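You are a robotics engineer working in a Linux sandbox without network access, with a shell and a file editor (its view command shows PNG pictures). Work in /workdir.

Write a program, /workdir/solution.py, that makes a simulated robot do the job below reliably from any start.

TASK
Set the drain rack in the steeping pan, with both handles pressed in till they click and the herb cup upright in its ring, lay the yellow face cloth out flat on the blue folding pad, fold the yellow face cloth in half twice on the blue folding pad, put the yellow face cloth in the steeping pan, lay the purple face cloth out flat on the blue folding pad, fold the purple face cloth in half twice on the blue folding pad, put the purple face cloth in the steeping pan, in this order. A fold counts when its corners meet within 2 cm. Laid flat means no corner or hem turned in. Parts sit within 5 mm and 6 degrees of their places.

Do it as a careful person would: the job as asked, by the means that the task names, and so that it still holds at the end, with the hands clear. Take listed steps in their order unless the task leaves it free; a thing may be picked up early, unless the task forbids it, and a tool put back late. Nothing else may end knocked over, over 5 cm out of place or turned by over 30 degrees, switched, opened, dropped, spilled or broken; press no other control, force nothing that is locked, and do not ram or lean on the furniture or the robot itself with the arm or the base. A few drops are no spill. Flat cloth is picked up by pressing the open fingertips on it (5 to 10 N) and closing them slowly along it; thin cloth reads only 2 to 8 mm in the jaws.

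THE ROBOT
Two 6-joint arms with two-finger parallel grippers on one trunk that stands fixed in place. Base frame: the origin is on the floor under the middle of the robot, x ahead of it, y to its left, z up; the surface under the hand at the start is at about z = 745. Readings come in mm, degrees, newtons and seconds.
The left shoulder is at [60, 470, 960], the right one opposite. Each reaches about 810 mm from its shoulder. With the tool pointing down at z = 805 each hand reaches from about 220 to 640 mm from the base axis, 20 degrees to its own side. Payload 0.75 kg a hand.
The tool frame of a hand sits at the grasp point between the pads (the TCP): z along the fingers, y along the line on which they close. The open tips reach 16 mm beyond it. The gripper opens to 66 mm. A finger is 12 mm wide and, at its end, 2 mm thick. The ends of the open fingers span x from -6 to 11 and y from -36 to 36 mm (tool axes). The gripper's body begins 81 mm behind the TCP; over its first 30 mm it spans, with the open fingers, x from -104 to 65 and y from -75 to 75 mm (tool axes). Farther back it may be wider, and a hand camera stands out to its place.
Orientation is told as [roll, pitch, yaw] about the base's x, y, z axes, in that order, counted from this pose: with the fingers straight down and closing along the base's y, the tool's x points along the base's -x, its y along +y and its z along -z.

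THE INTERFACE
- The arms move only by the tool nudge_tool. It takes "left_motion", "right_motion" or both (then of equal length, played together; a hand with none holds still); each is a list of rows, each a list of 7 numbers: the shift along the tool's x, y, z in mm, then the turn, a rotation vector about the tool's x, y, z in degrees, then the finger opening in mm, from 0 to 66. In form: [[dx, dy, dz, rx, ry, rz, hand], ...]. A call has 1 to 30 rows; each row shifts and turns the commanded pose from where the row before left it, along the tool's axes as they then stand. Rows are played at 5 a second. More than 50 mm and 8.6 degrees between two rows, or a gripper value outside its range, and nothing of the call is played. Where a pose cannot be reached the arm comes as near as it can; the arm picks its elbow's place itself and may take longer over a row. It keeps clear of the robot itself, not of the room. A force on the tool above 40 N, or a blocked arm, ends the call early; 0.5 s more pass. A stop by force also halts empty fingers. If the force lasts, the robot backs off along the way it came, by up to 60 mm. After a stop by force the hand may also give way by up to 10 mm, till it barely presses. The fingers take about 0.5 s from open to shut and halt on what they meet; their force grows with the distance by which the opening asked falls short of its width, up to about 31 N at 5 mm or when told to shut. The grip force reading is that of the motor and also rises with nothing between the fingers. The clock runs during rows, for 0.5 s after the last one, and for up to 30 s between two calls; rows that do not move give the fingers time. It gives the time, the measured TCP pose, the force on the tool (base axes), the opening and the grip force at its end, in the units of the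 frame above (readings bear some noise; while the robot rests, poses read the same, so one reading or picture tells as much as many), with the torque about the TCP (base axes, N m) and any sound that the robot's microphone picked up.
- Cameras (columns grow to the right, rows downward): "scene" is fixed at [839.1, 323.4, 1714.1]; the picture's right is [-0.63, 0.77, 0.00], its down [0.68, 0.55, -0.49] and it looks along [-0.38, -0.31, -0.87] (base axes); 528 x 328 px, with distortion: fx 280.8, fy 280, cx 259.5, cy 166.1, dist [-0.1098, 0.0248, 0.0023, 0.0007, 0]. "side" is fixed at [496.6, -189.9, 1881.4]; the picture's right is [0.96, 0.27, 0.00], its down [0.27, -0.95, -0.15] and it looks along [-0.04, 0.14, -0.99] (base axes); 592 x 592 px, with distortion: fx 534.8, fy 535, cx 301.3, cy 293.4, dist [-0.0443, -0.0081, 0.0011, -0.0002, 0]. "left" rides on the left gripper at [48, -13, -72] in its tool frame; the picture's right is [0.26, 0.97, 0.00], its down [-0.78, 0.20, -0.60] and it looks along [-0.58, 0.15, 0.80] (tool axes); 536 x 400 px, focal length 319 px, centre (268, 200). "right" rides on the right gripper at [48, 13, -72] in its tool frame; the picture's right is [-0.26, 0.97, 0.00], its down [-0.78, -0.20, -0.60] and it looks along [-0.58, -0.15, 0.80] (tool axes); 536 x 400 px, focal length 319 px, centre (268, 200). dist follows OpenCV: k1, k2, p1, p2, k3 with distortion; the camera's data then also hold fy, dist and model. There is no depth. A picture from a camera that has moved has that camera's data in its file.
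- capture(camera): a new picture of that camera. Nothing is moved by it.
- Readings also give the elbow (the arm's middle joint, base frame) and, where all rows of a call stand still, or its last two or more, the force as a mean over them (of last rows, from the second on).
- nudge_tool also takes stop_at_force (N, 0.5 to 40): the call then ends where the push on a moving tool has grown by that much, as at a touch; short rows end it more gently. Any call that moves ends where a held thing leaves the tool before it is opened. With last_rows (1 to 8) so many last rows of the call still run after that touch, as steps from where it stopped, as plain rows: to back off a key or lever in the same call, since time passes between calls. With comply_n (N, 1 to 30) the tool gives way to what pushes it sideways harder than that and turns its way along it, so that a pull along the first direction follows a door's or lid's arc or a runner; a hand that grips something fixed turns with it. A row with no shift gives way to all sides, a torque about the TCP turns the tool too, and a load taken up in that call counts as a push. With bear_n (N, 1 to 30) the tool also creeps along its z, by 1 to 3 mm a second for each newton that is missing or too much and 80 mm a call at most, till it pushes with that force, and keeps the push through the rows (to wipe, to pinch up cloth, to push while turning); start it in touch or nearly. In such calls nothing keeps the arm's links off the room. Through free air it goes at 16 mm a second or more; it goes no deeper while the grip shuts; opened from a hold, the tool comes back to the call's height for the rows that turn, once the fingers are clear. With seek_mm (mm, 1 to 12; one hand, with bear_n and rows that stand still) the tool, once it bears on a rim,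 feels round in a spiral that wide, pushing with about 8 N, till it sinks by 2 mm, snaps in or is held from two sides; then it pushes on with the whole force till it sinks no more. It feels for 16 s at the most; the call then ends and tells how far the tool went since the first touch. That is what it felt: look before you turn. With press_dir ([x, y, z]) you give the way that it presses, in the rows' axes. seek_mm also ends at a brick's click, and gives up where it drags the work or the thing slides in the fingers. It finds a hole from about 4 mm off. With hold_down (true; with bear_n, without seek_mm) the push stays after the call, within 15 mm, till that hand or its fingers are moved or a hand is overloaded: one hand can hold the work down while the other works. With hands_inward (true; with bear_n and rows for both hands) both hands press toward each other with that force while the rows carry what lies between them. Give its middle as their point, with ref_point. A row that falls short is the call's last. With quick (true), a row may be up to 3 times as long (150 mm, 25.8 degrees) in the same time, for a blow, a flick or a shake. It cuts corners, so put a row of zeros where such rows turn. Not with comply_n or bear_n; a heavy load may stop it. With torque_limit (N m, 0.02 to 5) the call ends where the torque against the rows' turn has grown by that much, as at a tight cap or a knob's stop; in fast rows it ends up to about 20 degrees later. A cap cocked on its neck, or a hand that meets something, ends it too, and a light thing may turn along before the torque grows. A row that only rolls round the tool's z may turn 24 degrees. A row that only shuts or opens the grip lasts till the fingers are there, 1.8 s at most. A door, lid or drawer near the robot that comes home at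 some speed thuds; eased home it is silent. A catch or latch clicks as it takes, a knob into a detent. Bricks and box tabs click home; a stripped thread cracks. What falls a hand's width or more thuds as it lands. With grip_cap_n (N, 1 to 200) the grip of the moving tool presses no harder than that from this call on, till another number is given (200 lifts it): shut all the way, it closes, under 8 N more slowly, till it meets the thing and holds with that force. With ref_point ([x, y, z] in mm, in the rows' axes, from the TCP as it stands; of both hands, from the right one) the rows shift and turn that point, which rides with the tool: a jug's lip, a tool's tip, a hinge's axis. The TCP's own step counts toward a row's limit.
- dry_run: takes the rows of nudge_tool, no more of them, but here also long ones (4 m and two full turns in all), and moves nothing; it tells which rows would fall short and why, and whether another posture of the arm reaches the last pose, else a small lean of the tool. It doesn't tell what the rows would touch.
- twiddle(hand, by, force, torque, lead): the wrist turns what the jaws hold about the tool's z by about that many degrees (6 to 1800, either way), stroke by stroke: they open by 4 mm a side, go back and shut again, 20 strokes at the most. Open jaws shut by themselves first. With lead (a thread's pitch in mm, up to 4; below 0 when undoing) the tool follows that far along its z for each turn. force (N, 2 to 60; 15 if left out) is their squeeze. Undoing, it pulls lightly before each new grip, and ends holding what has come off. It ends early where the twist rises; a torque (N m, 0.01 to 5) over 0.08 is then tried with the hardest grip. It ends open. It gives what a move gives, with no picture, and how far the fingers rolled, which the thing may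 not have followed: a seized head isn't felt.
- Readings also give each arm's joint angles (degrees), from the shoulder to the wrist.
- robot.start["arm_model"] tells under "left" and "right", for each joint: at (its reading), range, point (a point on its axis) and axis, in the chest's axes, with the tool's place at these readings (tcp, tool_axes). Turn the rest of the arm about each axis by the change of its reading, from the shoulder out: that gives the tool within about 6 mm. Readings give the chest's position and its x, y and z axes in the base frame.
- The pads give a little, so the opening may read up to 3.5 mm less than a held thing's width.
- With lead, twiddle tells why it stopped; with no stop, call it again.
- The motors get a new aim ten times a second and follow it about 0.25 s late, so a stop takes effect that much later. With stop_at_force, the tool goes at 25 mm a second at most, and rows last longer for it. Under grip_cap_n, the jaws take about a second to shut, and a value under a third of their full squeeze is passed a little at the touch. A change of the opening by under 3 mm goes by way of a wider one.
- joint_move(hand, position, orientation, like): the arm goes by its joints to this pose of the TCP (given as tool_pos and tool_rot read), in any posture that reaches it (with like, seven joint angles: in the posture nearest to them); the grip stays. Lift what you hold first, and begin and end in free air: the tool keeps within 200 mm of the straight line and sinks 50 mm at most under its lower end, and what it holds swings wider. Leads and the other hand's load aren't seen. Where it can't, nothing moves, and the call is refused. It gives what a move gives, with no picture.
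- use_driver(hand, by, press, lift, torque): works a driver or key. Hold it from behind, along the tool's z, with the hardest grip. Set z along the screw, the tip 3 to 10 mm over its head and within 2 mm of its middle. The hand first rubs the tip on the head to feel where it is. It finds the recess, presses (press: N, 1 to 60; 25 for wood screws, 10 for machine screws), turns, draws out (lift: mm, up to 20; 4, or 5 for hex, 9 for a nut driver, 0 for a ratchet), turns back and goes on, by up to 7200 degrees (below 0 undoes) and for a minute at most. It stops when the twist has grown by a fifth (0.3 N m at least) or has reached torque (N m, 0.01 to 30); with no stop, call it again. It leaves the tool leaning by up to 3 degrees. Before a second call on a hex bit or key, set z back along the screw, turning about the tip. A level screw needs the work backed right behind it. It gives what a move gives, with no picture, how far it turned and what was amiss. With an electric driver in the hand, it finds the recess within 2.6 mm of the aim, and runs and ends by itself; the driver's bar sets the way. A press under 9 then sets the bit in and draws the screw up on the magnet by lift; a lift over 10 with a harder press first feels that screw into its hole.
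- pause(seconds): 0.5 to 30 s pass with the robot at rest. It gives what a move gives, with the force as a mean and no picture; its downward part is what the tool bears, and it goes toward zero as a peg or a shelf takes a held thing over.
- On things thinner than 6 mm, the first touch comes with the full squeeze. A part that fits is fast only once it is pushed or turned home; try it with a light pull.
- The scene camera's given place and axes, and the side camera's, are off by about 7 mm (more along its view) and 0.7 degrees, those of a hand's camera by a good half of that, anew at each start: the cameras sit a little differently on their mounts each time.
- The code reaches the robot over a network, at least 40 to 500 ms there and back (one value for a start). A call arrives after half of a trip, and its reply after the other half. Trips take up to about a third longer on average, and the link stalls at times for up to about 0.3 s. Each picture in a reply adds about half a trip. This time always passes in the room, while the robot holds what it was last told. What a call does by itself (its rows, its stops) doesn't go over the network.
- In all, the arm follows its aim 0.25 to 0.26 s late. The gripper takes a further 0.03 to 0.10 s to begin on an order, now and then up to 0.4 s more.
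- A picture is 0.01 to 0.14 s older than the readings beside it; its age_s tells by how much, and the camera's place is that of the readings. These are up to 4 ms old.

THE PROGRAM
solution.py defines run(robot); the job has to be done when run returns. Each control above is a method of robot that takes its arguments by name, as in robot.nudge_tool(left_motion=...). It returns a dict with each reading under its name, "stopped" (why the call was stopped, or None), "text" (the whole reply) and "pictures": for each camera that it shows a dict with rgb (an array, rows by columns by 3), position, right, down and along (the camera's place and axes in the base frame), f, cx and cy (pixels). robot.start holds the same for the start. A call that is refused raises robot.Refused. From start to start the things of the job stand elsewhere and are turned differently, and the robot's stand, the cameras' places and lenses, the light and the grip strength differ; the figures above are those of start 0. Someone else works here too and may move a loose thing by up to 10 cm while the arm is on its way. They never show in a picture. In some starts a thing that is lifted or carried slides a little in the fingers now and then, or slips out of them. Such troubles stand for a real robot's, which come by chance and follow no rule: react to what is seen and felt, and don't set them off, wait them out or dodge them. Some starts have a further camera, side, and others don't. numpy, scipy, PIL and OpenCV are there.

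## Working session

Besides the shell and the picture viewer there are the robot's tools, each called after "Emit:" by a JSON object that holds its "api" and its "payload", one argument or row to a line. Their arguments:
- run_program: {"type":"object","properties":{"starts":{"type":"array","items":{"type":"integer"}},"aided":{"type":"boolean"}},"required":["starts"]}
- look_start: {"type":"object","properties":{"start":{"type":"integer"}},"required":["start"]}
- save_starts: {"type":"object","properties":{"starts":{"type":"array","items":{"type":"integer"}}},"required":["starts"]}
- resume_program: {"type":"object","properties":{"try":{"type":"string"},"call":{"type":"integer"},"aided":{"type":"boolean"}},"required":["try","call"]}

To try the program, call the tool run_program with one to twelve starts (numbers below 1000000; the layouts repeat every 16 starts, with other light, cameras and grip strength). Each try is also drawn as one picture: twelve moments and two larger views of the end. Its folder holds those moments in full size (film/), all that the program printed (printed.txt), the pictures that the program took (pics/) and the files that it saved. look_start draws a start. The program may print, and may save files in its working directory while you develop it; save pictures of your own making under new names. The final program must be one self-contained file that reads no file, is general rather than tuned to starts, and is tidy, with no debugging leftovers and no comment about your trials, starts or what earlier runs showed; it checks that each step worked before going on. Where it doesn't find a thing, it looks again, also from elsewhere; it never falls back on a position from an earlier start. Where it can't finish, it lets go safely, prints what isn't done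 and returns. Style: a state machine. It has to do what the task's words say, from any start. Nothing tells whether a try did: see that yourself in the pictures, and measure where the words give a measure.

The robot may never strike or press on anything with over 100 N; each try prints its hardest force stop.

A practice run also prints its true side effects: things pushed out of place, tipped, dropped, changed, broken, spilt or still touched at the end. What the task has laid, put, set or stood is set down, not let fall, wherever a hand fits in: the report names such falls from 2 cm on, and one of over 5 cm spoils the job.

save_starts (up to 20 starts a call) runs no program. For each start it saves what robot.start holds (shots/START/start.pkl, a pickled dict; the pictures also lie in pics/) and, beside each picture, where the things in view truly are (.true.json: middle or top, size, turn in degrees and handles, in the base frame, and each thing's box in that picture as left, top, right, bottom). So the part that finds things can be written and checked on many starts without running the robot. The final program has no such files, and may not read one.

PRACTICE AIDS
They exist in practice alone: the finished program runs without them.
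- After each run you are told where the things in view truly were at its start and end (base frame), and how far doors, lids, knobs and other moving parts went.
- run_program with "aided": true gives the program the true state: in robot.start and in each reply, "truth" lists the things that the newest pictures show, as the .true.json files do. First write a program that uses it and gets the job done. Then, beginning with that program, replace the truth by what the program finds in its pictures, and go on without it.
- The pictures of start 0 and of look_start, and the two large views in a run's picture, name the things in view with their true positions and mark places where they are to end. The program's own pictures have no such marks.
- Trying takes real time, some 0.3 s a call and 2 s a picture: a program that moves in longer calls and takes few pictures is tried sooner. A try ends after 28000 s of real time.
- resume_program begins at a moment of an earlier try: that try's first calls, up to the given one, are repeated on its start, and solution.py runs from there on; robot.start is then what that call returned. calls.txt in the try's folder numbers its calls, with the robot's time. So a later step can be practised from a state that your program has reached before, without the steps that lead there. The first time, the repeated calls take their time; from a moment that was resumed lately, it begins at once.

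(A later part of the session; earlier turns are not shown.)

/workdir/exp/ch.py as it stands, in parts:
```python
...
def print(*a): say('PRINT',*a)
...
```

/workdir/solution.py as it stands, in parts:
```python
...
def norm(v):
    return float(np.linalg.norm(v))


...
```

Emit:
{"api": "run_program", "payload": {
  "starts": [168,169,170,171,172,173,174,175,176,177,178,179]
}}

```text
start 168: the program ran to its end; ended at 858 s after 427 calls; force stops 0; side effects: none; picture: runs/039_start168/film.png
truly, at the start (base frame, mm): drain rack middle [463.0, 12.0, 765.0], turned 60.0 degrees; herb cup middle [293.0, -409.0, 774.0], turned 89.0 degrees; lifting handle middle [401.0, -191.0, 782.0], turned -95.0 degrees; lifting handle middle [306.0, -200.0, 782.0], turned -43.0 degrees; face cloth middle [339.0, 313.0, 770.0], its own corners [[289.0, 364.0, 748.0], [301.0, 255.0, 748.0], [436.0, 289.0, 748.0], [285.0, 394.0, 771.0]], 26% lying open; blue folding pad top [445.0, -45.0, 749.0], turned 90.0 degrees; pan top [495.0, -380.0, 749.0], turned -90.0 degrees; face cloth middle [634.0, 342.0, 767.0], its own corners [[657.0, 325.0, 748.0], [570.0, 283.0, 753.0], [753.0, 373.0, 748.0], [680.0, 447.0, 748.0]], 32% lying open; steeping pan middle [495.0, -380.0, 770.0], turned -90.0 degrees
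truly, at the end (base frame, mm): drain rack middle [497.0, -379.0, 765.0], turned 90.0 degrees; herb cup middle [614.0, -313.0, 787.0], turned 104.0 degrees; lifting handle middle [377.0, -379.0, 797.0], turned -63.0 degrees; lifting handle middle [617.0, -379.0, 797.0], turned -81.0 degrees; face cloth middle [492.0, -371.0, 770.0], its own corners [[433.0, -311.0, 761.0], [425.0, -312.0, 766.0], [415.0, -315.0, 769.0], [436.0, -300.0, 778.0]], 28% lying open; blue folding pad top [445.0, -45.0, 749.0], turned 90.0 degrees; pan top [495.0, -380.0, 749.0], turned 90.0 degrees; face cloth middle [491.0, -384.0, 800.0], its own corners [[439.0, -332.0, 786.0], [432.0, -318.0, 797.0], [431.0, -316.0, 804.0], [454.0, -304.0, 802.0]], 24% lying open; steeping pan middle [495.0, -380.0, 770.0], turned -90.0 degrees
FIT_CUP: the herb cup was moved
FOLD_TWICE: the pinch did not take the layers well
The yellow cloth is folded twice, with its corners within 15 mm
The purple cloth is folded twice, with its corners within 14 mm

start 169: the program ran to its end; ended at 1744 s after 973 calls; force stops 4, the hardest at 46 N; side effects: none; picture: runs/039_start169/film.png
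truly, at the start (base frame, mm): drain rack middle [571.0, 18.0, 765.0], turned 62.0 degrees; herb cup middle [338.0, -388.0, 774.0], turned 169.0 degrees; lifting handle middle [314.0, -289.0, 778.0], turned 95.0 degrees; lifting handle middle [348.0, -80.0, 782.0], turned -83.0 degrees; face cloth middle [391.0, 384.0, 770.0], its own corners [[364.0, 448.0, 748.0], [351.0, 344.0, 748.0], [475.0, 318.0, 749.0], [362.0, 477.0, 775.0]], 25% lying open; blue folding pad top [495.0, 5.0, 749.0], turned 90.0 degrees; pan top [545.0, -330.0, 749.0], turned -90.0 degrees; face cloth middle [653.0, 368.0, 765.0], its own corners [[678.0, 359.0, 748.0], [592.0, 303.0, 763.0], [766.0, 412.0, 748.0], [663.0, 517.0, 748.0]], 37% lying open; steeping pan middle [545.0, -330.0, 770.0], turned -90.0 degrees
truly, at the end (base frame, mm): drain rack middle [551.0, -331.0, 765.0], turned 90.0 degrees; herb cup middle [668.0, -266.0, 787.0], turned 124.0 degrees; lifting handle middle [671.0, -331.0, 797.0], turned 42.0 degrees; lifting handle middle [431.0, -331.0, 797.0], turned -87.0 degrees; face cloth middle [533.0, -327.0, 769.0], its own corners [[473.0, -256.0, 770.0], [475.0, -255.0, 762.0], [484.0, -256.0, 778.0], [466.0, -264.0, 771.0]], 26% lying open; blue folding pad top [495.0, 5.0, 749.0], turned 90.0 degrees; pan top [549.0, -330.0, 749.0], turned 90.0 degrees; face cloth middle [545.0, -325.0, 796.0], its own corners [[495.0, -254.0, 783.0], [503.0, -246.0, 796.0], [484.0, -253.0, 795.0], [490.0, -252.0, 790.0]], 25% lying open; steeping pan middle [549.0, -330.0, 770.0], turned -90.0 degrees
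FIT_CUP: the herb cup was moved
FOLD_TWICE: the pinch did not take the layers well
The yellow cloth is opened again: the corners of the second fold do not meet
The yellow cloth is folded twice, with its corners within 13 mm
The purple cloth is opened again: the corners of the second fold do not meet
FOLD_TWICE: the pinch did not take the layers well
The purple cloth is opened again: the corners of the second fold do not meet
The purple cloth is opened again: the corners of the second fold do not meet
FOLD_TWICE: the pinch did not take the layers well
The purple cloth is folded twice, with its corners within 14 mm

start 170: the program ran to its end; ended at 1035 s after 590 calls; force stops 4, the hardest at 40 N; side effects: none; picture: runs/039_start170/film.png
truly, at the start (base frame, mm): drain rack middle [490.0, 86.0, 765.0], turned -64.0 degrees; herb cup middle [290.0, -399.0, 774.0], turned -92.0 degrees; lifting handle middle [418.0, -123.0, 782.0], turned 97.0 degrees; lifting handle middle [276.0, -318.0, 778.0], turned 0.0 degrees; face cloth middle [334.0, 428.0, 767.0], its own corners [[317.0, 503.0, 748.0], [275.0, 410.0, 748.0], [411.0, 364.0, 748.0], [375.0, 509.0, 774.0]], 27% lying open; blue folding pad top [445.0, 55.0, 749.0], turned 90.0 degrees; pan top [495.0, -280.0, 749.0], turned -90.0 degrees; face cloth middle [527.0, 419.0, 765.0], its own corners [[560.0, 419.0, 750.0], [487.0, 339.0, 748.0], [606.0, 483.0, 791.0], [517.0, 560.0, 752.0]], 30% lying open; steeping pan middle [495.0, -280.0, 770.0], turned -90.0 degrees
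truly, at the end (base frame, mm): drain rack middle [497.0, -279.0, 765.0], turned -90.0 degrees; herb cup middle [381.0, -345.0, 787.0], turned -119.0 degrees; lifting handle middle [377.0, -279.0, 797.0], turned 54.0 degrees; lifting handle middle [617.0, -278.0, 797.0], turned -46.0 degrees; face cloth middle [496.0, -267.0, 770.0], its own corners [[449.0, -184.0, 769.0], [438.0, -203.0, 761.0], [437.0, -206.0, 767.0], [432.0, -194.0, 771.0]], 29% lying open; blue folding pad top [445.0, 55.0, 749.0], turned 90.0 degrees; pan top [496.0, -280.0, 749.0], turned -90.0 degrees; face cloth middle [487.0, -283.0, 796.0], its own corners [[431.0, -213.0, 792.0], [444.0, -209.0, 784.0], [439.0, -207.0, 806.0], [424.0, -211.0, 797.0]], 25% lying open; steeping pan middle [496.0, -280.0, 770.0], turned -90.0 degrees
FOLD_TWICE: the pinch did not take the layers well
The yellow cloth is opened again: the corners of the second fold do not meet
FOLD_TWICE: the pinch did not take the layers well
The yellow cloth is folded twice, with its corners within 13 mm
FOLD_TWICE: the pinch did not take the layers well
The purple cloth is folded twice, with its corners within 16 mm

start 171: the program ran to its end; ended at 1010 s after 578 calls; force stops 6, the hardest at 53 N; side effects: none; picture: runs/039_start171/film.png
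truly, at the start (base frame, mm): drain rack middle [531.0, 6.0, 765.0], turned -77.0 degrees; herb cup middle [291.0, -415.0, 774.0], turned -80.0 degrees; lifting handle middle [300.0, -499.0, 778.0], turned -178.0 degrees; lifting handle middle [310.0, -92.0, 782.0], turned 87.0 degrees; face cloth middle [366.0, 316.0, 768.0], its own corners [[355.0, 387.0, 748.0], [311.0, 295.0, 748.0], [446.0, 229.0, 748.0], [363.0, 413.0, 760.0]], 26% lying open; blue folding pad top [445.0, 5.0, 749.0], turned 90.0 degrees; pan top [495.0, -330.0, 749.0], turned -90.0 degrees; face cloth middle [570.0, 427.0, 762.0], its own corners [[590.0, 400.0, 748.0], [517.0, 340.0, 769.0], [690.0, 421.0, 748.0], [605.0, 543.0, 748.0]], 41% lying open; steeping pan middle [495.0, -330.0, 770.0], turned -90.0 degrees
truly, at the end (base frame, mm): drain rack middle [498.0, -329.0, 765.0], turned -90.0 degrees; herb cup middle [382.0, -395.0, 787.0], turned -24.0 degrees; lifting handle middle [618.0, -329.0, 797.0], turned 172.0 degrees; lifting handle middle [378.0, -329.0, 797.0], turned 70.0 degrees; face cloth middle [490.0, -319.0, 770.0], its own corners [[439.0, -247.0, 778.0], [433.0, -251.0, 762.0], [428.0, -249.0, 768.0], [420.0, -254.0, 771.0]], 26% lying open; blue folding pad top [445.0, 5.0, 749.0], turned 90.0 degrees; pan top [497.0, -330.0, 749.0], turned -90.0 degrees; face cloth middle [480.0, -331.0, 797.0], its own corners [[432.0, -259.0, 789.0], [440.0, -257.0, 785.0], [432.0, -254.0, 801.0], [421.0, -262.0, 797.0]], 24% lying open; steeping pan middle [497.0, -330.0, 770.0], turned -90.0 degrees
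FOLD_TWICE: the pinch did not take the layers well
FOLD_TWICE: the pinch did not take the layers well
The yellow cloth is opened again: the corners of the second fold do not meet
The yellow cloth is folded twice, with its corners within 15 mm
The purple cloth is folded twice, with its corners within 15 mm

start 172: the program ran to its end; ended at 730 s after 425 calls; force stops 0; side effects: none; picture: runs/039_start172/film.png
truly, at the start (base frame, mm): drain rack middle [432.0, 72.0, 765.0], turned 105.0 degrees; herb cup middle [296.0, -360.0, 774.0], turned -133.0 degrees; lifting handle middle [407.0, -106.0, 782.0], turned -128.0 degrees; lifting handle middle [312.0, -290.0, 778.0], turned -147.0 degrees; face cloth middle [351.0, 424.0, 768.0], its own corners [[304.0, 478.0, 748.0], [333.0, 374.0, 748.0], [439.0, 377.0, 748.0], [343.0, 536.0, 756.0]], 26% lying open; blue folding pad top [445.0, 55.0, 749.0], turned 90.0 degrees; pan top [495.0, -280.0, 749.0], turned -90.0 degrees; face cloth middle [590.0, 448.0, 765.0], its own corners [[619.0, 444.0, 748.0], [532.0, 375.0, 750.0], [705.0, 493.0, 748.0], [597.0, 592.0, 748.0]], 34% lying open; steeping pan middle [495.0, -280.0, 770.0], turned -90.0 degrees
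truly, at the end (base frame, mm): drain rack middle [496.0, -280.0, 765.0], turned 90.0 degrees; herb cup middle [612.0, -214.0, 787.0], turned -74.0 degrees; lifting handle middle [376.0, -280.0, 797.0], turned -127.0 degrees; lifting handle middle [616.0, -280.0, 797.0], turned -143.0 degrees; face cloth middle [494.0, -263.0, 770.0], its own corners [[436.0, -191.0, 774.0], [422.0, -201.0, 771.0], [428.0, -204.0, 766.0], [435.0, -194.0, 762.0]], 28% lying open; blue folding pad top [445.0, 55.0, 749.0], turned 90.0 degrees; pan top [495.0, -280.0, 749.0], turned 90.0 degrees; face cloth middle [491.0, -276.0, 798.0], its own corners [[436.0, -212.0, 789.0], [443.0, -211.0, 785.0], [444.0, -200.0, 795.0], [423.0, -208.0, 793.0]], 25% lying open; steeping pan middle [495.0, -280.0, 770.0], turned -90.0 degrees
The yellow cloth is folded twice, with its corners within 15 mm
The purple cloth is folded twice, with its corners within 16 mm

start 173: the program ran to its end; ended at 1317 s after 746 calls; force stops 2, the hardest at 40 N; side effects: none; picture: runs/039_start173/film.png
truly, at the start (base frame, mm): drain rack middle [499.0, -21.0, 765.0], turned -58.0 degrees; herb cup middle [297.0, -490.0, 774.0], turned -50.0 degrees; lifting handle middle [291.0, -430.0, 778.0], turned 173.0 degrees; lifting handle middle [296.0, -230.0, 782.0], turned -176.0 degrees; face cloth middle [368.0, 309.0, 769.0], its own corners [[355.0, 379.0, 748.0], [298.0, 300.0, 754.0], [441.0, 213.0, 748.0], [344.0, 397.0, 769.0]], 24% lying open; blue folding pad top [445.0, -45.0, 749.0], turned 90.0 degrees; pan top [495.0, -380.0, 749.0], turned -90.0 degrees; face cloth middle [620.0, 349.0, 767.0], its own corners [[650.0, 351.0, 748.0], [591.0, 257.0, 755.0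], [615.0, 442.0, 778.0], [594.0, 486.0, 752.0]], 27% lying open; steeping pan middle [495.0, -380.0, 770.0], turned -90.0 degrees
truly, at the end (base frame, mm): drain rack middle [499.0, -381.0, 765.0], turned -90.0 degrees; herb cup middle [383.0, -447.0, 787.0], turned -52.0 degrees; lifting handle middle [619.0, -381.0, 797.0], turned 122.0 degrees; lifting handle middle [379.0, -381.0, 797.0], turned 156.0 degrees; face cloth middle [491.0, -370.0, 771.0], its own corners [[448.0, -306.0, 761.0], [433.0, -300.0, 762.0], [430.0, -296.0, 766.0], [446.0, -289.0, 778.0]], 27% lying open; blue folding pad top [445.0, -45.0, 749.0], turned 90.0 degrees; pan top [497.0, -380.0, 749.0], turned -90.0 degrees; face cloth middle [487.0, -386.0, 798.0], its own corners [[442.0, -317.0, 791.0], [444.0, -317.0, 786.0], [442.0, -309.0, 802.0], [433.0, -323.0, 787.0]], 24% lying open; steeping pan middle [497.0, -380.0, 770.0], turned -90.0 degrees
FIT_HANDLE: the handle was moved
FIT_HANDLE: the handle is no longer where it was seen
The yellow cloth is folded twice, with its corners within 13 mm
FOLD_TWICE: the pinch did not take the layers well
The purple cloth is opened again: the corners of the second fold do not meet
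FOLD_TWICE: the pinch did not take the layers well
The purple cloth is opened again: the corners of the second fold do not meet
The purple cloth is folded twice, with its corners within 14 mm

start 174: the program ran to its end; ended at 1006 s after 532 calls; force stops 3, the hardest at 44 N; side effects: none; picture: runs/039_start174/film.png
truly, at the start (base frame, mm): drain rack middle [467.0, 56.0, 765.0], turned -46.0 degrees; herb cup middle [336.0, -340.0, 774.0], turned 66.0 degrees; lifting handle middle [316.0, -203.0, 778.0], turned -58.0 degrees; lifting handle middle [407.0, -178.0, 782.0], turned -11.0 degrees; face cloth middle [425.0, 333.0, 768.0], its own corners [[389.0, 389.0, 748.0], [380.0, 283.0, 748.0], [521.0, 293.0, 748.0], [357.0, 394.0, 748.0]], 26% lying open; blue folding pad top [495.0, 5.0, 749.0], turned 90.0 degrees; pan top [545.0, -330.0, 749.0], turned -90.0 degrees; face cloth middle [635.0, 369.0, 766.0], its own corners [[656.0, 363.0, 748.0], [571.0, 307.0, 758.0], [752.0, 406.0, 748.0], [654.0, 513.0, 751.0]], 35% lying open; steeping pan middle [545.0, -330.0, 770.0], turned -90.0 degrees
truly, at the end (base frame, mm): drain rack middle [549.0, -329.0, 765.0], turned -90.0 degrees; herb cup middle [433.0, -395.0, 787.0], turned 101.0 degrees; lifting handle middle [669.0, -329.0, 797.0], turned -121.0 degrees; lifting handle middle [429.0, -329.0, 797.0], turned -83.0 degrees; face cloth middle [539.0, -324.0, 770.0], its own corners [[484.0, -249.0, 773.0], [491.0, -248.0, 778.0], [490.0, -252.0, 761.0], [480.0, -249.0, 767.0]], 26% lying open; blue folding pad top [495.0, 5.0, 749.0], turned 90.0 degrees; pan top [547.0, -330.0, 749.0], turned -90.0 degrees; face cloth middle [544.0, -327.0, 796.0], its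 own corners [[491.0, -263.0, 786.0], [500.0, -244.0, 794.0], [487.0, -251.0, 792.0], [487.0, -261.0, 791.0]], 26% lying open; steeping pan middle [547.0, -330.0, 770.0], turned -90.0 degrees
The yellow cloth is folded twice, with its corners within 9 mm
LAY_OUT: the cloth slipped out of the fingers
FOLD_TWICE: the pinch did not take the layers well
The purple cloth is folded twice, with its corners within 14 mm

start 175: the program ran to its end; ended at 1184 s after 690 calls; force stops 3, the hardest at 48 N; side effects: none; picture: runs/039_start175/film.png
truly, at the start (base frame, mm): drain rack middle [424.0, 49.0, 765.0], turned 173.0 degrees; herb cup middle [308.0, -393.0, 774.0], turned 81.0 degrees; lifting handle middle [412.0, -147.0, 782.0], turned 129.0 degrees; lifting handle middle [300.0, -280.0, 778.0], turned -45.0 degrees; face cloth middle [418.0, 383.0, 771.0], its own corners [[401.0, 454.0, 748.0], [349.0, 374.0, 750.0], [488.0, 284.0, 748.0], [410.0, 470.0, 791.0]], 24% lying open; blue folding pad top [495.0, 5.0, 749.0], turned 90.0 degrees; pan top [545.0, -330.0, 749.0], turned -90.0 degrees; face cloth middle [651.0, 405.0, 766.0], its own corners [[685.0, 407.0, 748.0], [617.0, 325.0, 749.0], [639.0, 499.0, 776.0], [648.0, 545.0, 751.0]], 26% lying open
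truly, at the end (base frame, mm): drain rack middle [547.0, -330.0, 765.0], turned 90.0 degrees; herb cup middle [663.0, -265.0, 787.0], turned 80.0 degrees; lifting handle middle [427.0, -329.0, 797.0], turned 53.0 degrees; lifting handle middle [667.0, -330.0, 797.0], turned -111.0 degrees; face cloth middle [546.0, -321.0, 770.0], its own corners [[482.0, -263.0, 766.0], [485.0, -259.0, 761.0], [487.0, -251.0, 776.0], [475.0, -255.0, 765.0]], 28% lying open; blue folding pad top [495.0, 5.0, 749.0], turned 90.0 degrees; pan top [546.0, -330.0, 749.0], turned 90.0 degrees; face cloth middle [548.0, -320.0, 793.0], its own corners [[495.0, -244.0, 800.0], [495.0, -253.0, 782.0], [486.0, -255.0, 786.0], [479.0, -252.0, 790.0]], 27% lying open; steeping pan middle [546.0, -330.0, 770.0], turned -90.0 degrees
LAY_OUT: the pinch caught no cloth
FOLD_TWICE: the pinch did not take the layers well
The yellow cloth is folded twice, with its corners within 15 mm
LAY_OUT: the cloth slipped out of the fingers
The purple cloth is opened again: the corners of the second fold do not meet
FOLD_TWICE: the pinch did not take the layers well
FOLD_TWICE: the pinch did not take the layers well
The purple cloth is folded twice, with its corners within 15 mm

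start 176: the program ran to its end; ended at 1307 s after 762 calls; force stops 2, the hardest at 40 N; side effects: none; picture: runs/039_start176/film.png
truly, at the start (base frame, mm): drain rack middle [526.0, 46.0, 765.0], turned -60.0 degrees; herb cup middle [312.0, -481.0, 774.0], turned 107.0 degrees; lifting handle middle [356.0, -207.0, 778.0], turned 152.0 degrees; lifting handle middle [312.0, -378.0, 778.0], turned 94.0 degrees; face cloth middle [409.0, 358.0, 769.0], its own corners [[385.0, 430.0, 748.0], [337.0, 342.0, 749.0], [484.0, 290.0, 748.0], [389.0, 449.0, 789.0]], 25% lying open; blue folding pad top [495.0, 5.0, 749.0], turned 90.0 degrees; pan top [545.0, -330.0, 749.0], turned -90.0 degrees; face cloth middle [676.0, 386.0, 767.0], its own corners [[699.0, 387.0, 748.0], [670.0, 303.0, 784.0], [753.0, 466.0, 748.0], [652.0, 498.0, 748.0]], 33% lying open
truly, at the end (base frame, mm): drain rack middle [547.0, -331.0, 765.0], turned -90.0 degrees; herb cup middle [431.0, -396.0, 787.0], turned -180.0 degrees; lifting handle middle [427.0, -330.0, 797.0], turned 162.0 degrees; lifting handle middle [667.0, -331.0, 797.0], turned 46.0 degrees; face cloth middle [548.0, -316.0, 770.0], its own corners [[493.0, -241.0, 773.0], [475.0, -258.0, 766.0], [486.0, -252.0, 765.0], [493.0, -251.0, 761.0]], 28% lying open; blue folding pad top [495.0, 5.0, 749.0], turned 90.0 degrees; pan top [546.0, -330.0, 749.0], turned -90.0 degrees; face cloth middle [542.0, -337.0, 796.0], its own corners [[499.0, -258.0, 797.0], [505.0, -274.0, 785.0], [497.0, -264.0, 786.0], [489.0, -256.0, 784.0]], 25% lying open; steeping pan middle [546.0, -330.0, 770.0], turned -90.0 degrees
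The yellow cloth is opened again: the corners of the second fold do not meet
The yellow cloth is folded twice, with its corners within 16 mm
FOLD_TWICE: the pinch did not take the layers well
The purple cloth is opened again: the corners of the second fold do not meet
FOLD_TWICE: the pinch did not take the layers well
The purple cloth is folded twice, with its corners within 17 mm

start 177: the program ran to its end; ended at 836 s after 517 calls; force stops 3, the hardest at 52 N; side effects: none; picture: runs/039_start177/film.png
truly, at the start (base frame, mm): drain rack middle [525.0, -59.0, 765.0], turned 135.0 degrees; herb cup middle [299.0, -431.0, 774.0], turned -85.0 degrees; lifting handle middle [352.0, -553.0, 778.0], turned 76.0 degrees; lifting handle middle [313.0, -21.0, 782.0], turned -112.0 degrees; face cloth middle [333.0, 266.0, 768.0], its own corners [[323.0, 336.0, 748.0], [282.0, 244.0, 748.0], [408.0, 188.0, 748.0], [339.0, 369.0, 763.0]], 25% lying open; blue folding pad top [445.0, -45.0, 749.0], turned 90.0 degrees; pan top [495.0, -380.0, 749.0], turned -90.0 degrees; face cloth middle [550.0, 310.0, 767.0], its own corners [[584.0, 310.0, 749.0], [512.0, 231.0, 748.0], [556.0, 407.0, 777.0], [545.0, 449.0, 751.0]], 26% lying open; steeping pan middle [495.0, -380.0, 770.0], turned -90.0 degrees
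truly, at the end (base frame, mm): drain rack middle [497.0, -379.0, 765.0], turned 90.0 degrees; herb cup middle [613.0, -312.0, 787.0], turned -98.0 degrees; lifting handle middle [617.0, -379.0, 797.0], turned 82.0 degrees; lifting handle middle [377.0, -379.0, 797.0], turned -178.0 degrees; face cloth middle [490.0, -374.0, 769.0], its own corners [[433.0, -305.0, 761.0], [429.0, -305.0, 767.0], [422.0, -310.0, 770.0], [443.0, -297.0, 772.0]], 28% lying open; blue folding pad top [445.0, -45.0, 749.0], turned 90.0 degrees; pan top [498.0, -380.0, 749.0], turned 90.0 degrees; face cloth middle [489.0, -378.0, 795.0], its own corners [[427.0, -304.0, 792.0], [430.0, -308.0, 787.0], [435.0, -308.0, 782.0], [447.0, -299.0, 797.0]], 26% lying open; steeping pan middle [498.0, -380.0, 770.0], turned -90.0 degrees
FOLD_TWICE: the pinch did not take the layers well
The yellow cloth is folded twice, with its corners within 16 mm
FOLD_TWICE: the pinch did not take the layers well
The purple cloth is folded twice, with its corners within 16 mm

start 178: the program ran to its end; ended at 2622 s after 1270 calls; force stops 6, the hardest at 50 N; side effects: none; picture: runs/039_start178/film.png
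truly, at the start (base frame, mm): drain rack middle [459.0, 98.0, 765.0], turned -29.0 degrees; herb cup middle [327.0, -447.0, 774.0], turned -171.0 degrees; lifting handle middle [333.0, -128.0, 782.0], turned 121.0 degrees; lifting handle middle [465.0, -129.0, 782.0], turned 109.0 degrees; face cloth middle [320.0, 406.0, 769.0], its own corners [[282.0, 462.0, 748.0], [261.0, 360.0, 752.0], [402.0, 369.0, 748.0], [250.0, 465.0, 748.0]], 25% lying open; blue folding pad top [445.0, 55.0, 749.0], turned 90.0 degrees; pan top [495.0, -280.0, 749.0], turned -90.0 degrees; face cloth middle [539.0, 433.0, 767.0], its own corners [[571.0, 428.0, 748.0], [490.0, 358.0, 750.0], [550.0, 529.0, 776.0], [559.0, 572.0, 751.0]], 26% lying open; steeping pan middle [495.0, -280.0, 770.0], turned -90.0 degrees
truly, at the end (base frame, mm): drain rack middle [498.0, -281.0, 765.0], turned -90.0 degrees; herb cup middle [382.0, -347.0, 787.0], turned 177.0 degrees; lifting handle middle [618.0, -282.0, 797.0], turned 57.0 degrees; lifting handle middle [378.0, -281.0, 797.0], turned 21.0 degrees; face cloth middle [493.0, -272.0, 771.0], its own corners [[421.0, -209.0, 773.0], [437.0, -201.0, 775.0], [443.0, -207.0, 761.0], [431.0, -209.0, 768.0]], 28% lying open; blue folding pad top [445.0, 55.0, 749.0], turned 90.0 degrees; pan top [496.0, -280.0, 749.0], turned -90.0 degrees; face cloth middle [539.0, 433.0, 767.0], its own corners [[571.0, 428.0, 748.0], [490.0, 358.0, 750.0], [550.0, 529.0, 776.0], [559.0, 572.0, 751.0]], 26% lying open; steeping pan middle [496.0, -280.0, 770.0], turned -90.0 degrees
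LAY_OUT: the pinch caught no cloth
LAY_OUT: the pinch caught no cloth
FOLD_TWICE: the pinch did not take the layers well
The yellow cloth is opened again: the corners of the second fold do not meet
The yellow cloth is opened again: the corners of the second fold do not meet
FOLD_TWICE: the pinch did not take the layers well
The yellow cloth is opened again: the corners of the second fold do not meet
The yellow cloth is folded twice, with its corners within 16 mm
Not done: putting the purple cloth folded in the pan

start 179: the program ran to its end; ended at 838 s after 479 calls; force stops 1, the hardest at 40 N; side effects: none; picture: runs/039_start179/film.png
truly, at the start (base frame, mm): drain rack middle [528.0, -43.0, 765.0], turned 170.0 degrees; herb cup middle [307.0, -530.0, 774.0], turned -162.0 degrees; lifting handle middle [338.0, -245.0, 782.0], turned 118.0 degrees; lifting handle middle [365.0, -59.0, 782.0], turned 112.0 degrees; face cloth middle [376.0, 252.0, 770.0], its own corners [[358.0, 321.0, 748.0], [312.0, 230.0, 750.0], [461.0, 172.0, 748.0], [334.0, 346.0, 763.0]], 23% lying open; blue folding pad top [445.0, -95.0, 749.0], turned 90.0 degrees; pan top [495.0, -430.0, 749.0], turned -90.0 degrees; face cloth middle [582.0, 292.0, 768.0], its own corners [[616.0, 292.0, 748.0], [555.0, 207.0, 751.0], [561.0, 385.0, 776.0], [568.0, 432.0, 752.0]], 25% lying open; steeping pan middle [495.0, -430.0, 770.0], turned -90.0 degrees
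truly, at the end (base frame, mm): drain rack middle [499.0, -429.0, 765.0], turned 90.0 degrees; herb cup middle [616.0, -363.0, 787.0], turned 154.0 degrees; lifting handle middle [619.0, -429.0, 797.0], turned 84.0 degrees; lifting handle middle [379.0, -428.0, 797.0], turned 13.0 degrees; face cloth middle [490.0, -425.0, 770.0], its own corners [[420.0, -365.0, 771.0], [426.0, -353.0, 769.0], [436.0, -358.0, 761.0], [441.0, -350.0, 785.0]], 28% lying open; blue folding pad top [445.0, -95.0, 749.0], turned 90.0 degrees; face cloth middle [495.0, -433.0, 797.0], its own corners [[448.0, -367.0, 784.0], [444.0, -358.0, 787.0], [440.0, -354.0, 791.0], [454.0, -353.0, 797.0]], 25% lying open; steeping pan middle [497.0, -430.0, 770.0], turned -90.0 degrees
FOLD_TWICE: the pinch did not take the layers well
The yellow cloth is folded twice, with its corners within 16 mm
The purple cloth is folded twice, with its corners within 12 mm
```

```bash
cd /workdir && cmp solution.py runs/039_start168/solution.py && echo same && cat > tmp/fin.py <<'E'
import itertools,numpy as np,cv2,glob,os
C={168:([[433,-311],[425,-312],[415,-315],[436,-300]],[[439,-332],[432,-318],[431,-316],[454,-304]],(497,-379),(495,-380)),
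169:([[473,-256],[475,-255],[484,-256],[466,-264]],[[495,-254],[503,-246],[484,-253],[490,-252]],(551,-331),(549,-330)),
170:([[449,-184],[438,-203],[437,-206],[432,-194]],[[431,-213],[444,-209],[439,-207],[424,-211]],(497,-279),(496,-280)),
171:([[439,-247],[433,-251],[428,-249],[420,-254]],[[432,-259],[440,-257],[432,-254],[421,-262]],(498,-329),(497,-330)),
172:([[436,-191],[422,-201],[428,-204],[435,-194]],[[436,-212],[443,-211],[444,-200],[423,-208]],(496,-280),(495,-280)),
173:([[448,-306],[433,-300],[430,-296],[446,-289]],[[442,-317],[444,-317],[442,-309],[433,-323]],(499,-381),(497,-380)),
174:([[484,-249],[491,-248],[490,-252],[480,-249]],[[491,-263],[500,-244],[487,-251],[487,-261]],(549,-329),(547,-330)),
175:([[482,-263],[485,-259],[487,-251],[475,-255]],[[495,-244],[495,-253],[486,-255],[479,-252]],(547,-330),(546,-330)),
176:([[493,-241],[475,-258],[486,-252],[493,-251]],[[499,-258],[505,-274],[497,-264],[489,-256]],(547,-331),(546,-330)),
177:([[433,-305],[429,-305],[422,-310],[443,-297]],[[427,-304],[430,-308],[435,-308],[447,-299]],(497,-379),(498,-380)),
178:([[421,-209],[437,-201],[443,-207],[431,-209]],None,(498,-281),(496,-280)),
179:([[420,-365],[426,-353],[436,-358],[441,-350]],[[448,-367],[444,-358],[440,-354],[454,-353]],(499,-429),(497,-430))}
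w=lambda c:None if c is None else round(max(np.linalg.norm(np.subtract(a,b)) for a,b in itertools.combinations(c,2)),1)
ims=[]
for s,(y,p,r,n) in C.items():
    print(s,w(y),w(p),'rack off',w([r,n]))
    fs=sorted(glob.glob(f'runs/039_start{s}/pics/*_right.png'),key=lambda f:int(os.path.basename(f).split('_')[0]))
    im=cv2.resize(cv2.imread(fs[-4]),(430,320)); cv2.putText(im,str(s),(4,18),0,0.6,(0,0,255),2); ims.append(im)
cv2.imwrite('tmp/end.png',np.vstack([np.hstack(ims[i:i+4]) for i in (0,4,8)]))
E
timeout 30 ./py tmp/fin.py; grep -n "PATIENCE_S" solution.py
```

```text
same
168 25.8 31.8 rack off 2.2
169 19.7 20.2 rack off 2.2
170 25.1 20.1 rack off 1.4
171 20.2 19.6 rack off 1.4
172 17.2 22.5 rack off 1.0
173 20.6 16.6 rack off 2.2
174 11.0 21.4 rack off 2.2
175 13.0 17.9 rack off 1.0
176 24.8 24.1 rack off 1.4
177 24.7 20.6 rack off 1.4
178 22.1 None rack off 2.2
179 25.8 15.3 rack off 2.2
2207:PATIENCE_S = 2600
2222:        while self.visits[state] < state.value[1] and (self.body.clock < PATIENCE_S or state in FINISHING):
```

View /workdir/tmp/end.png

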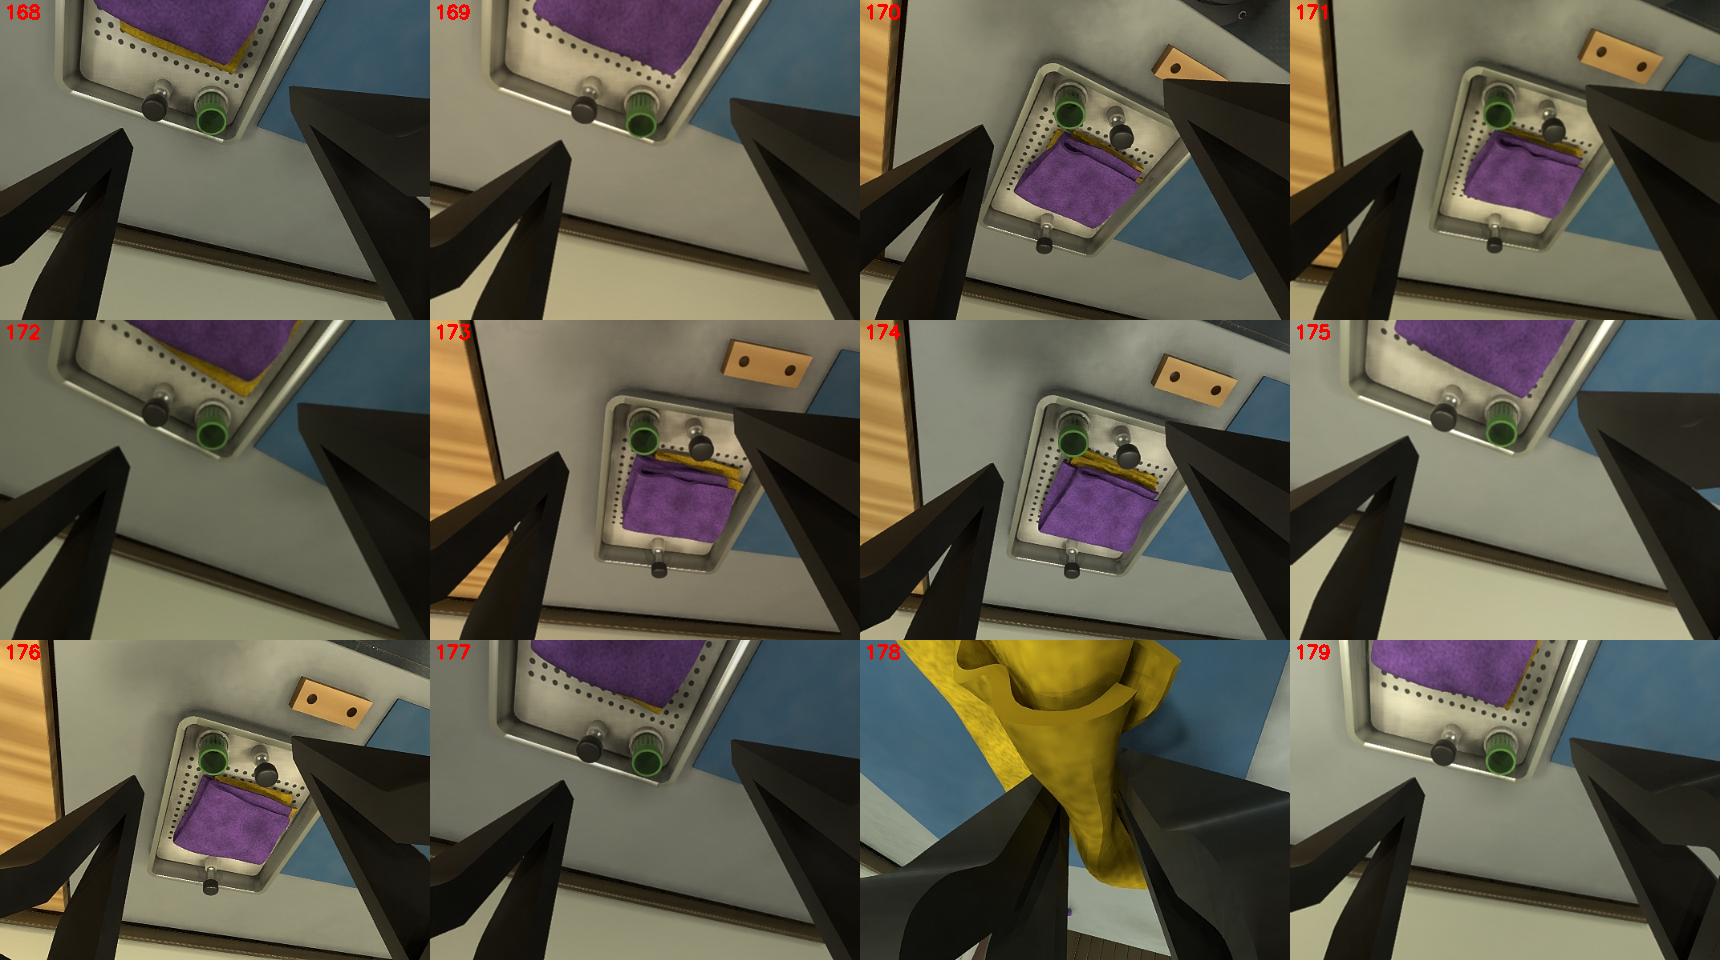

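View /workdir/runs/039_start178/film.png

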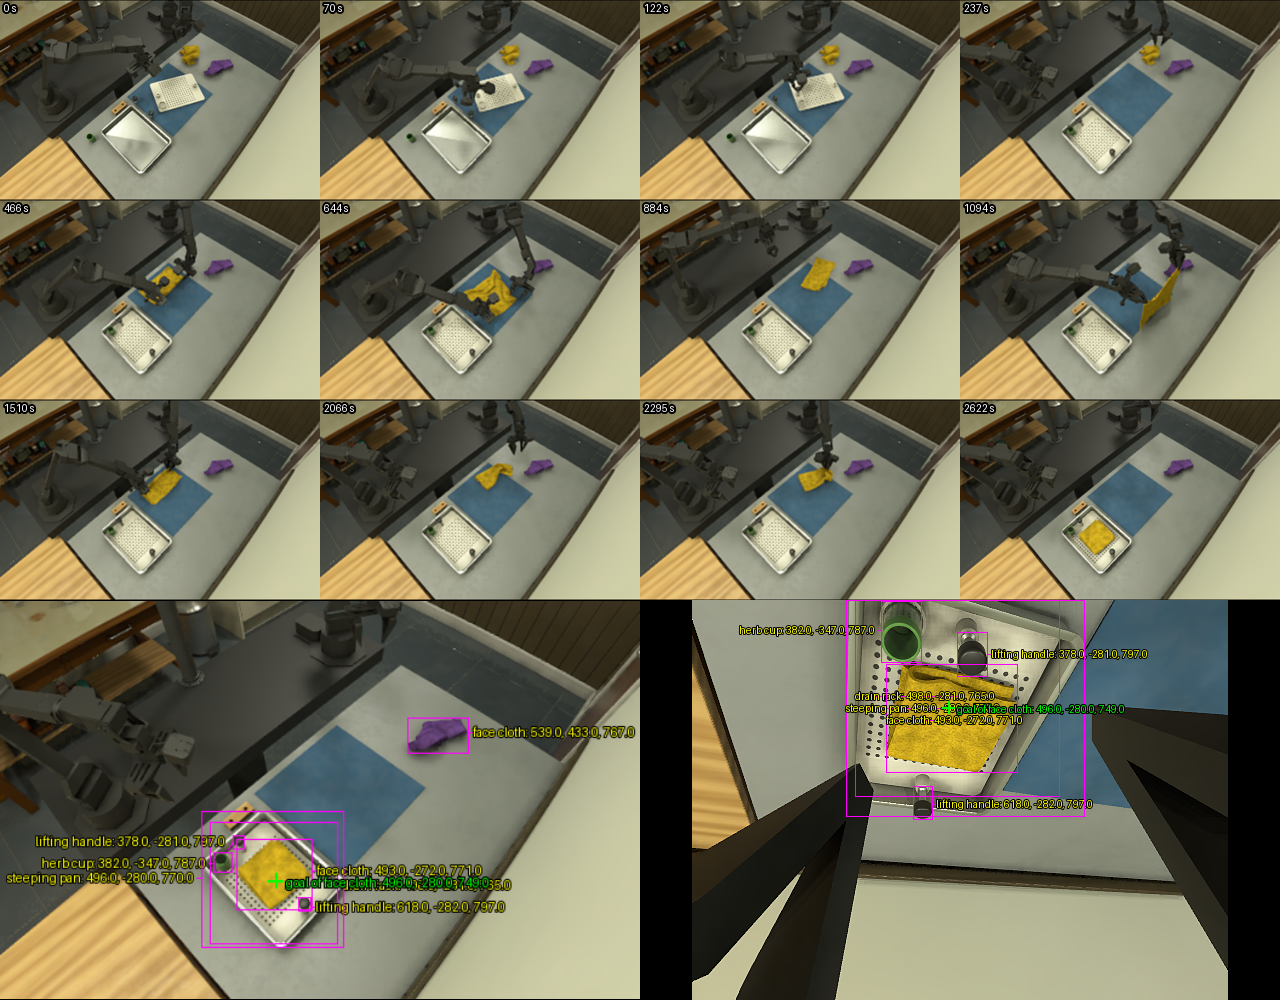

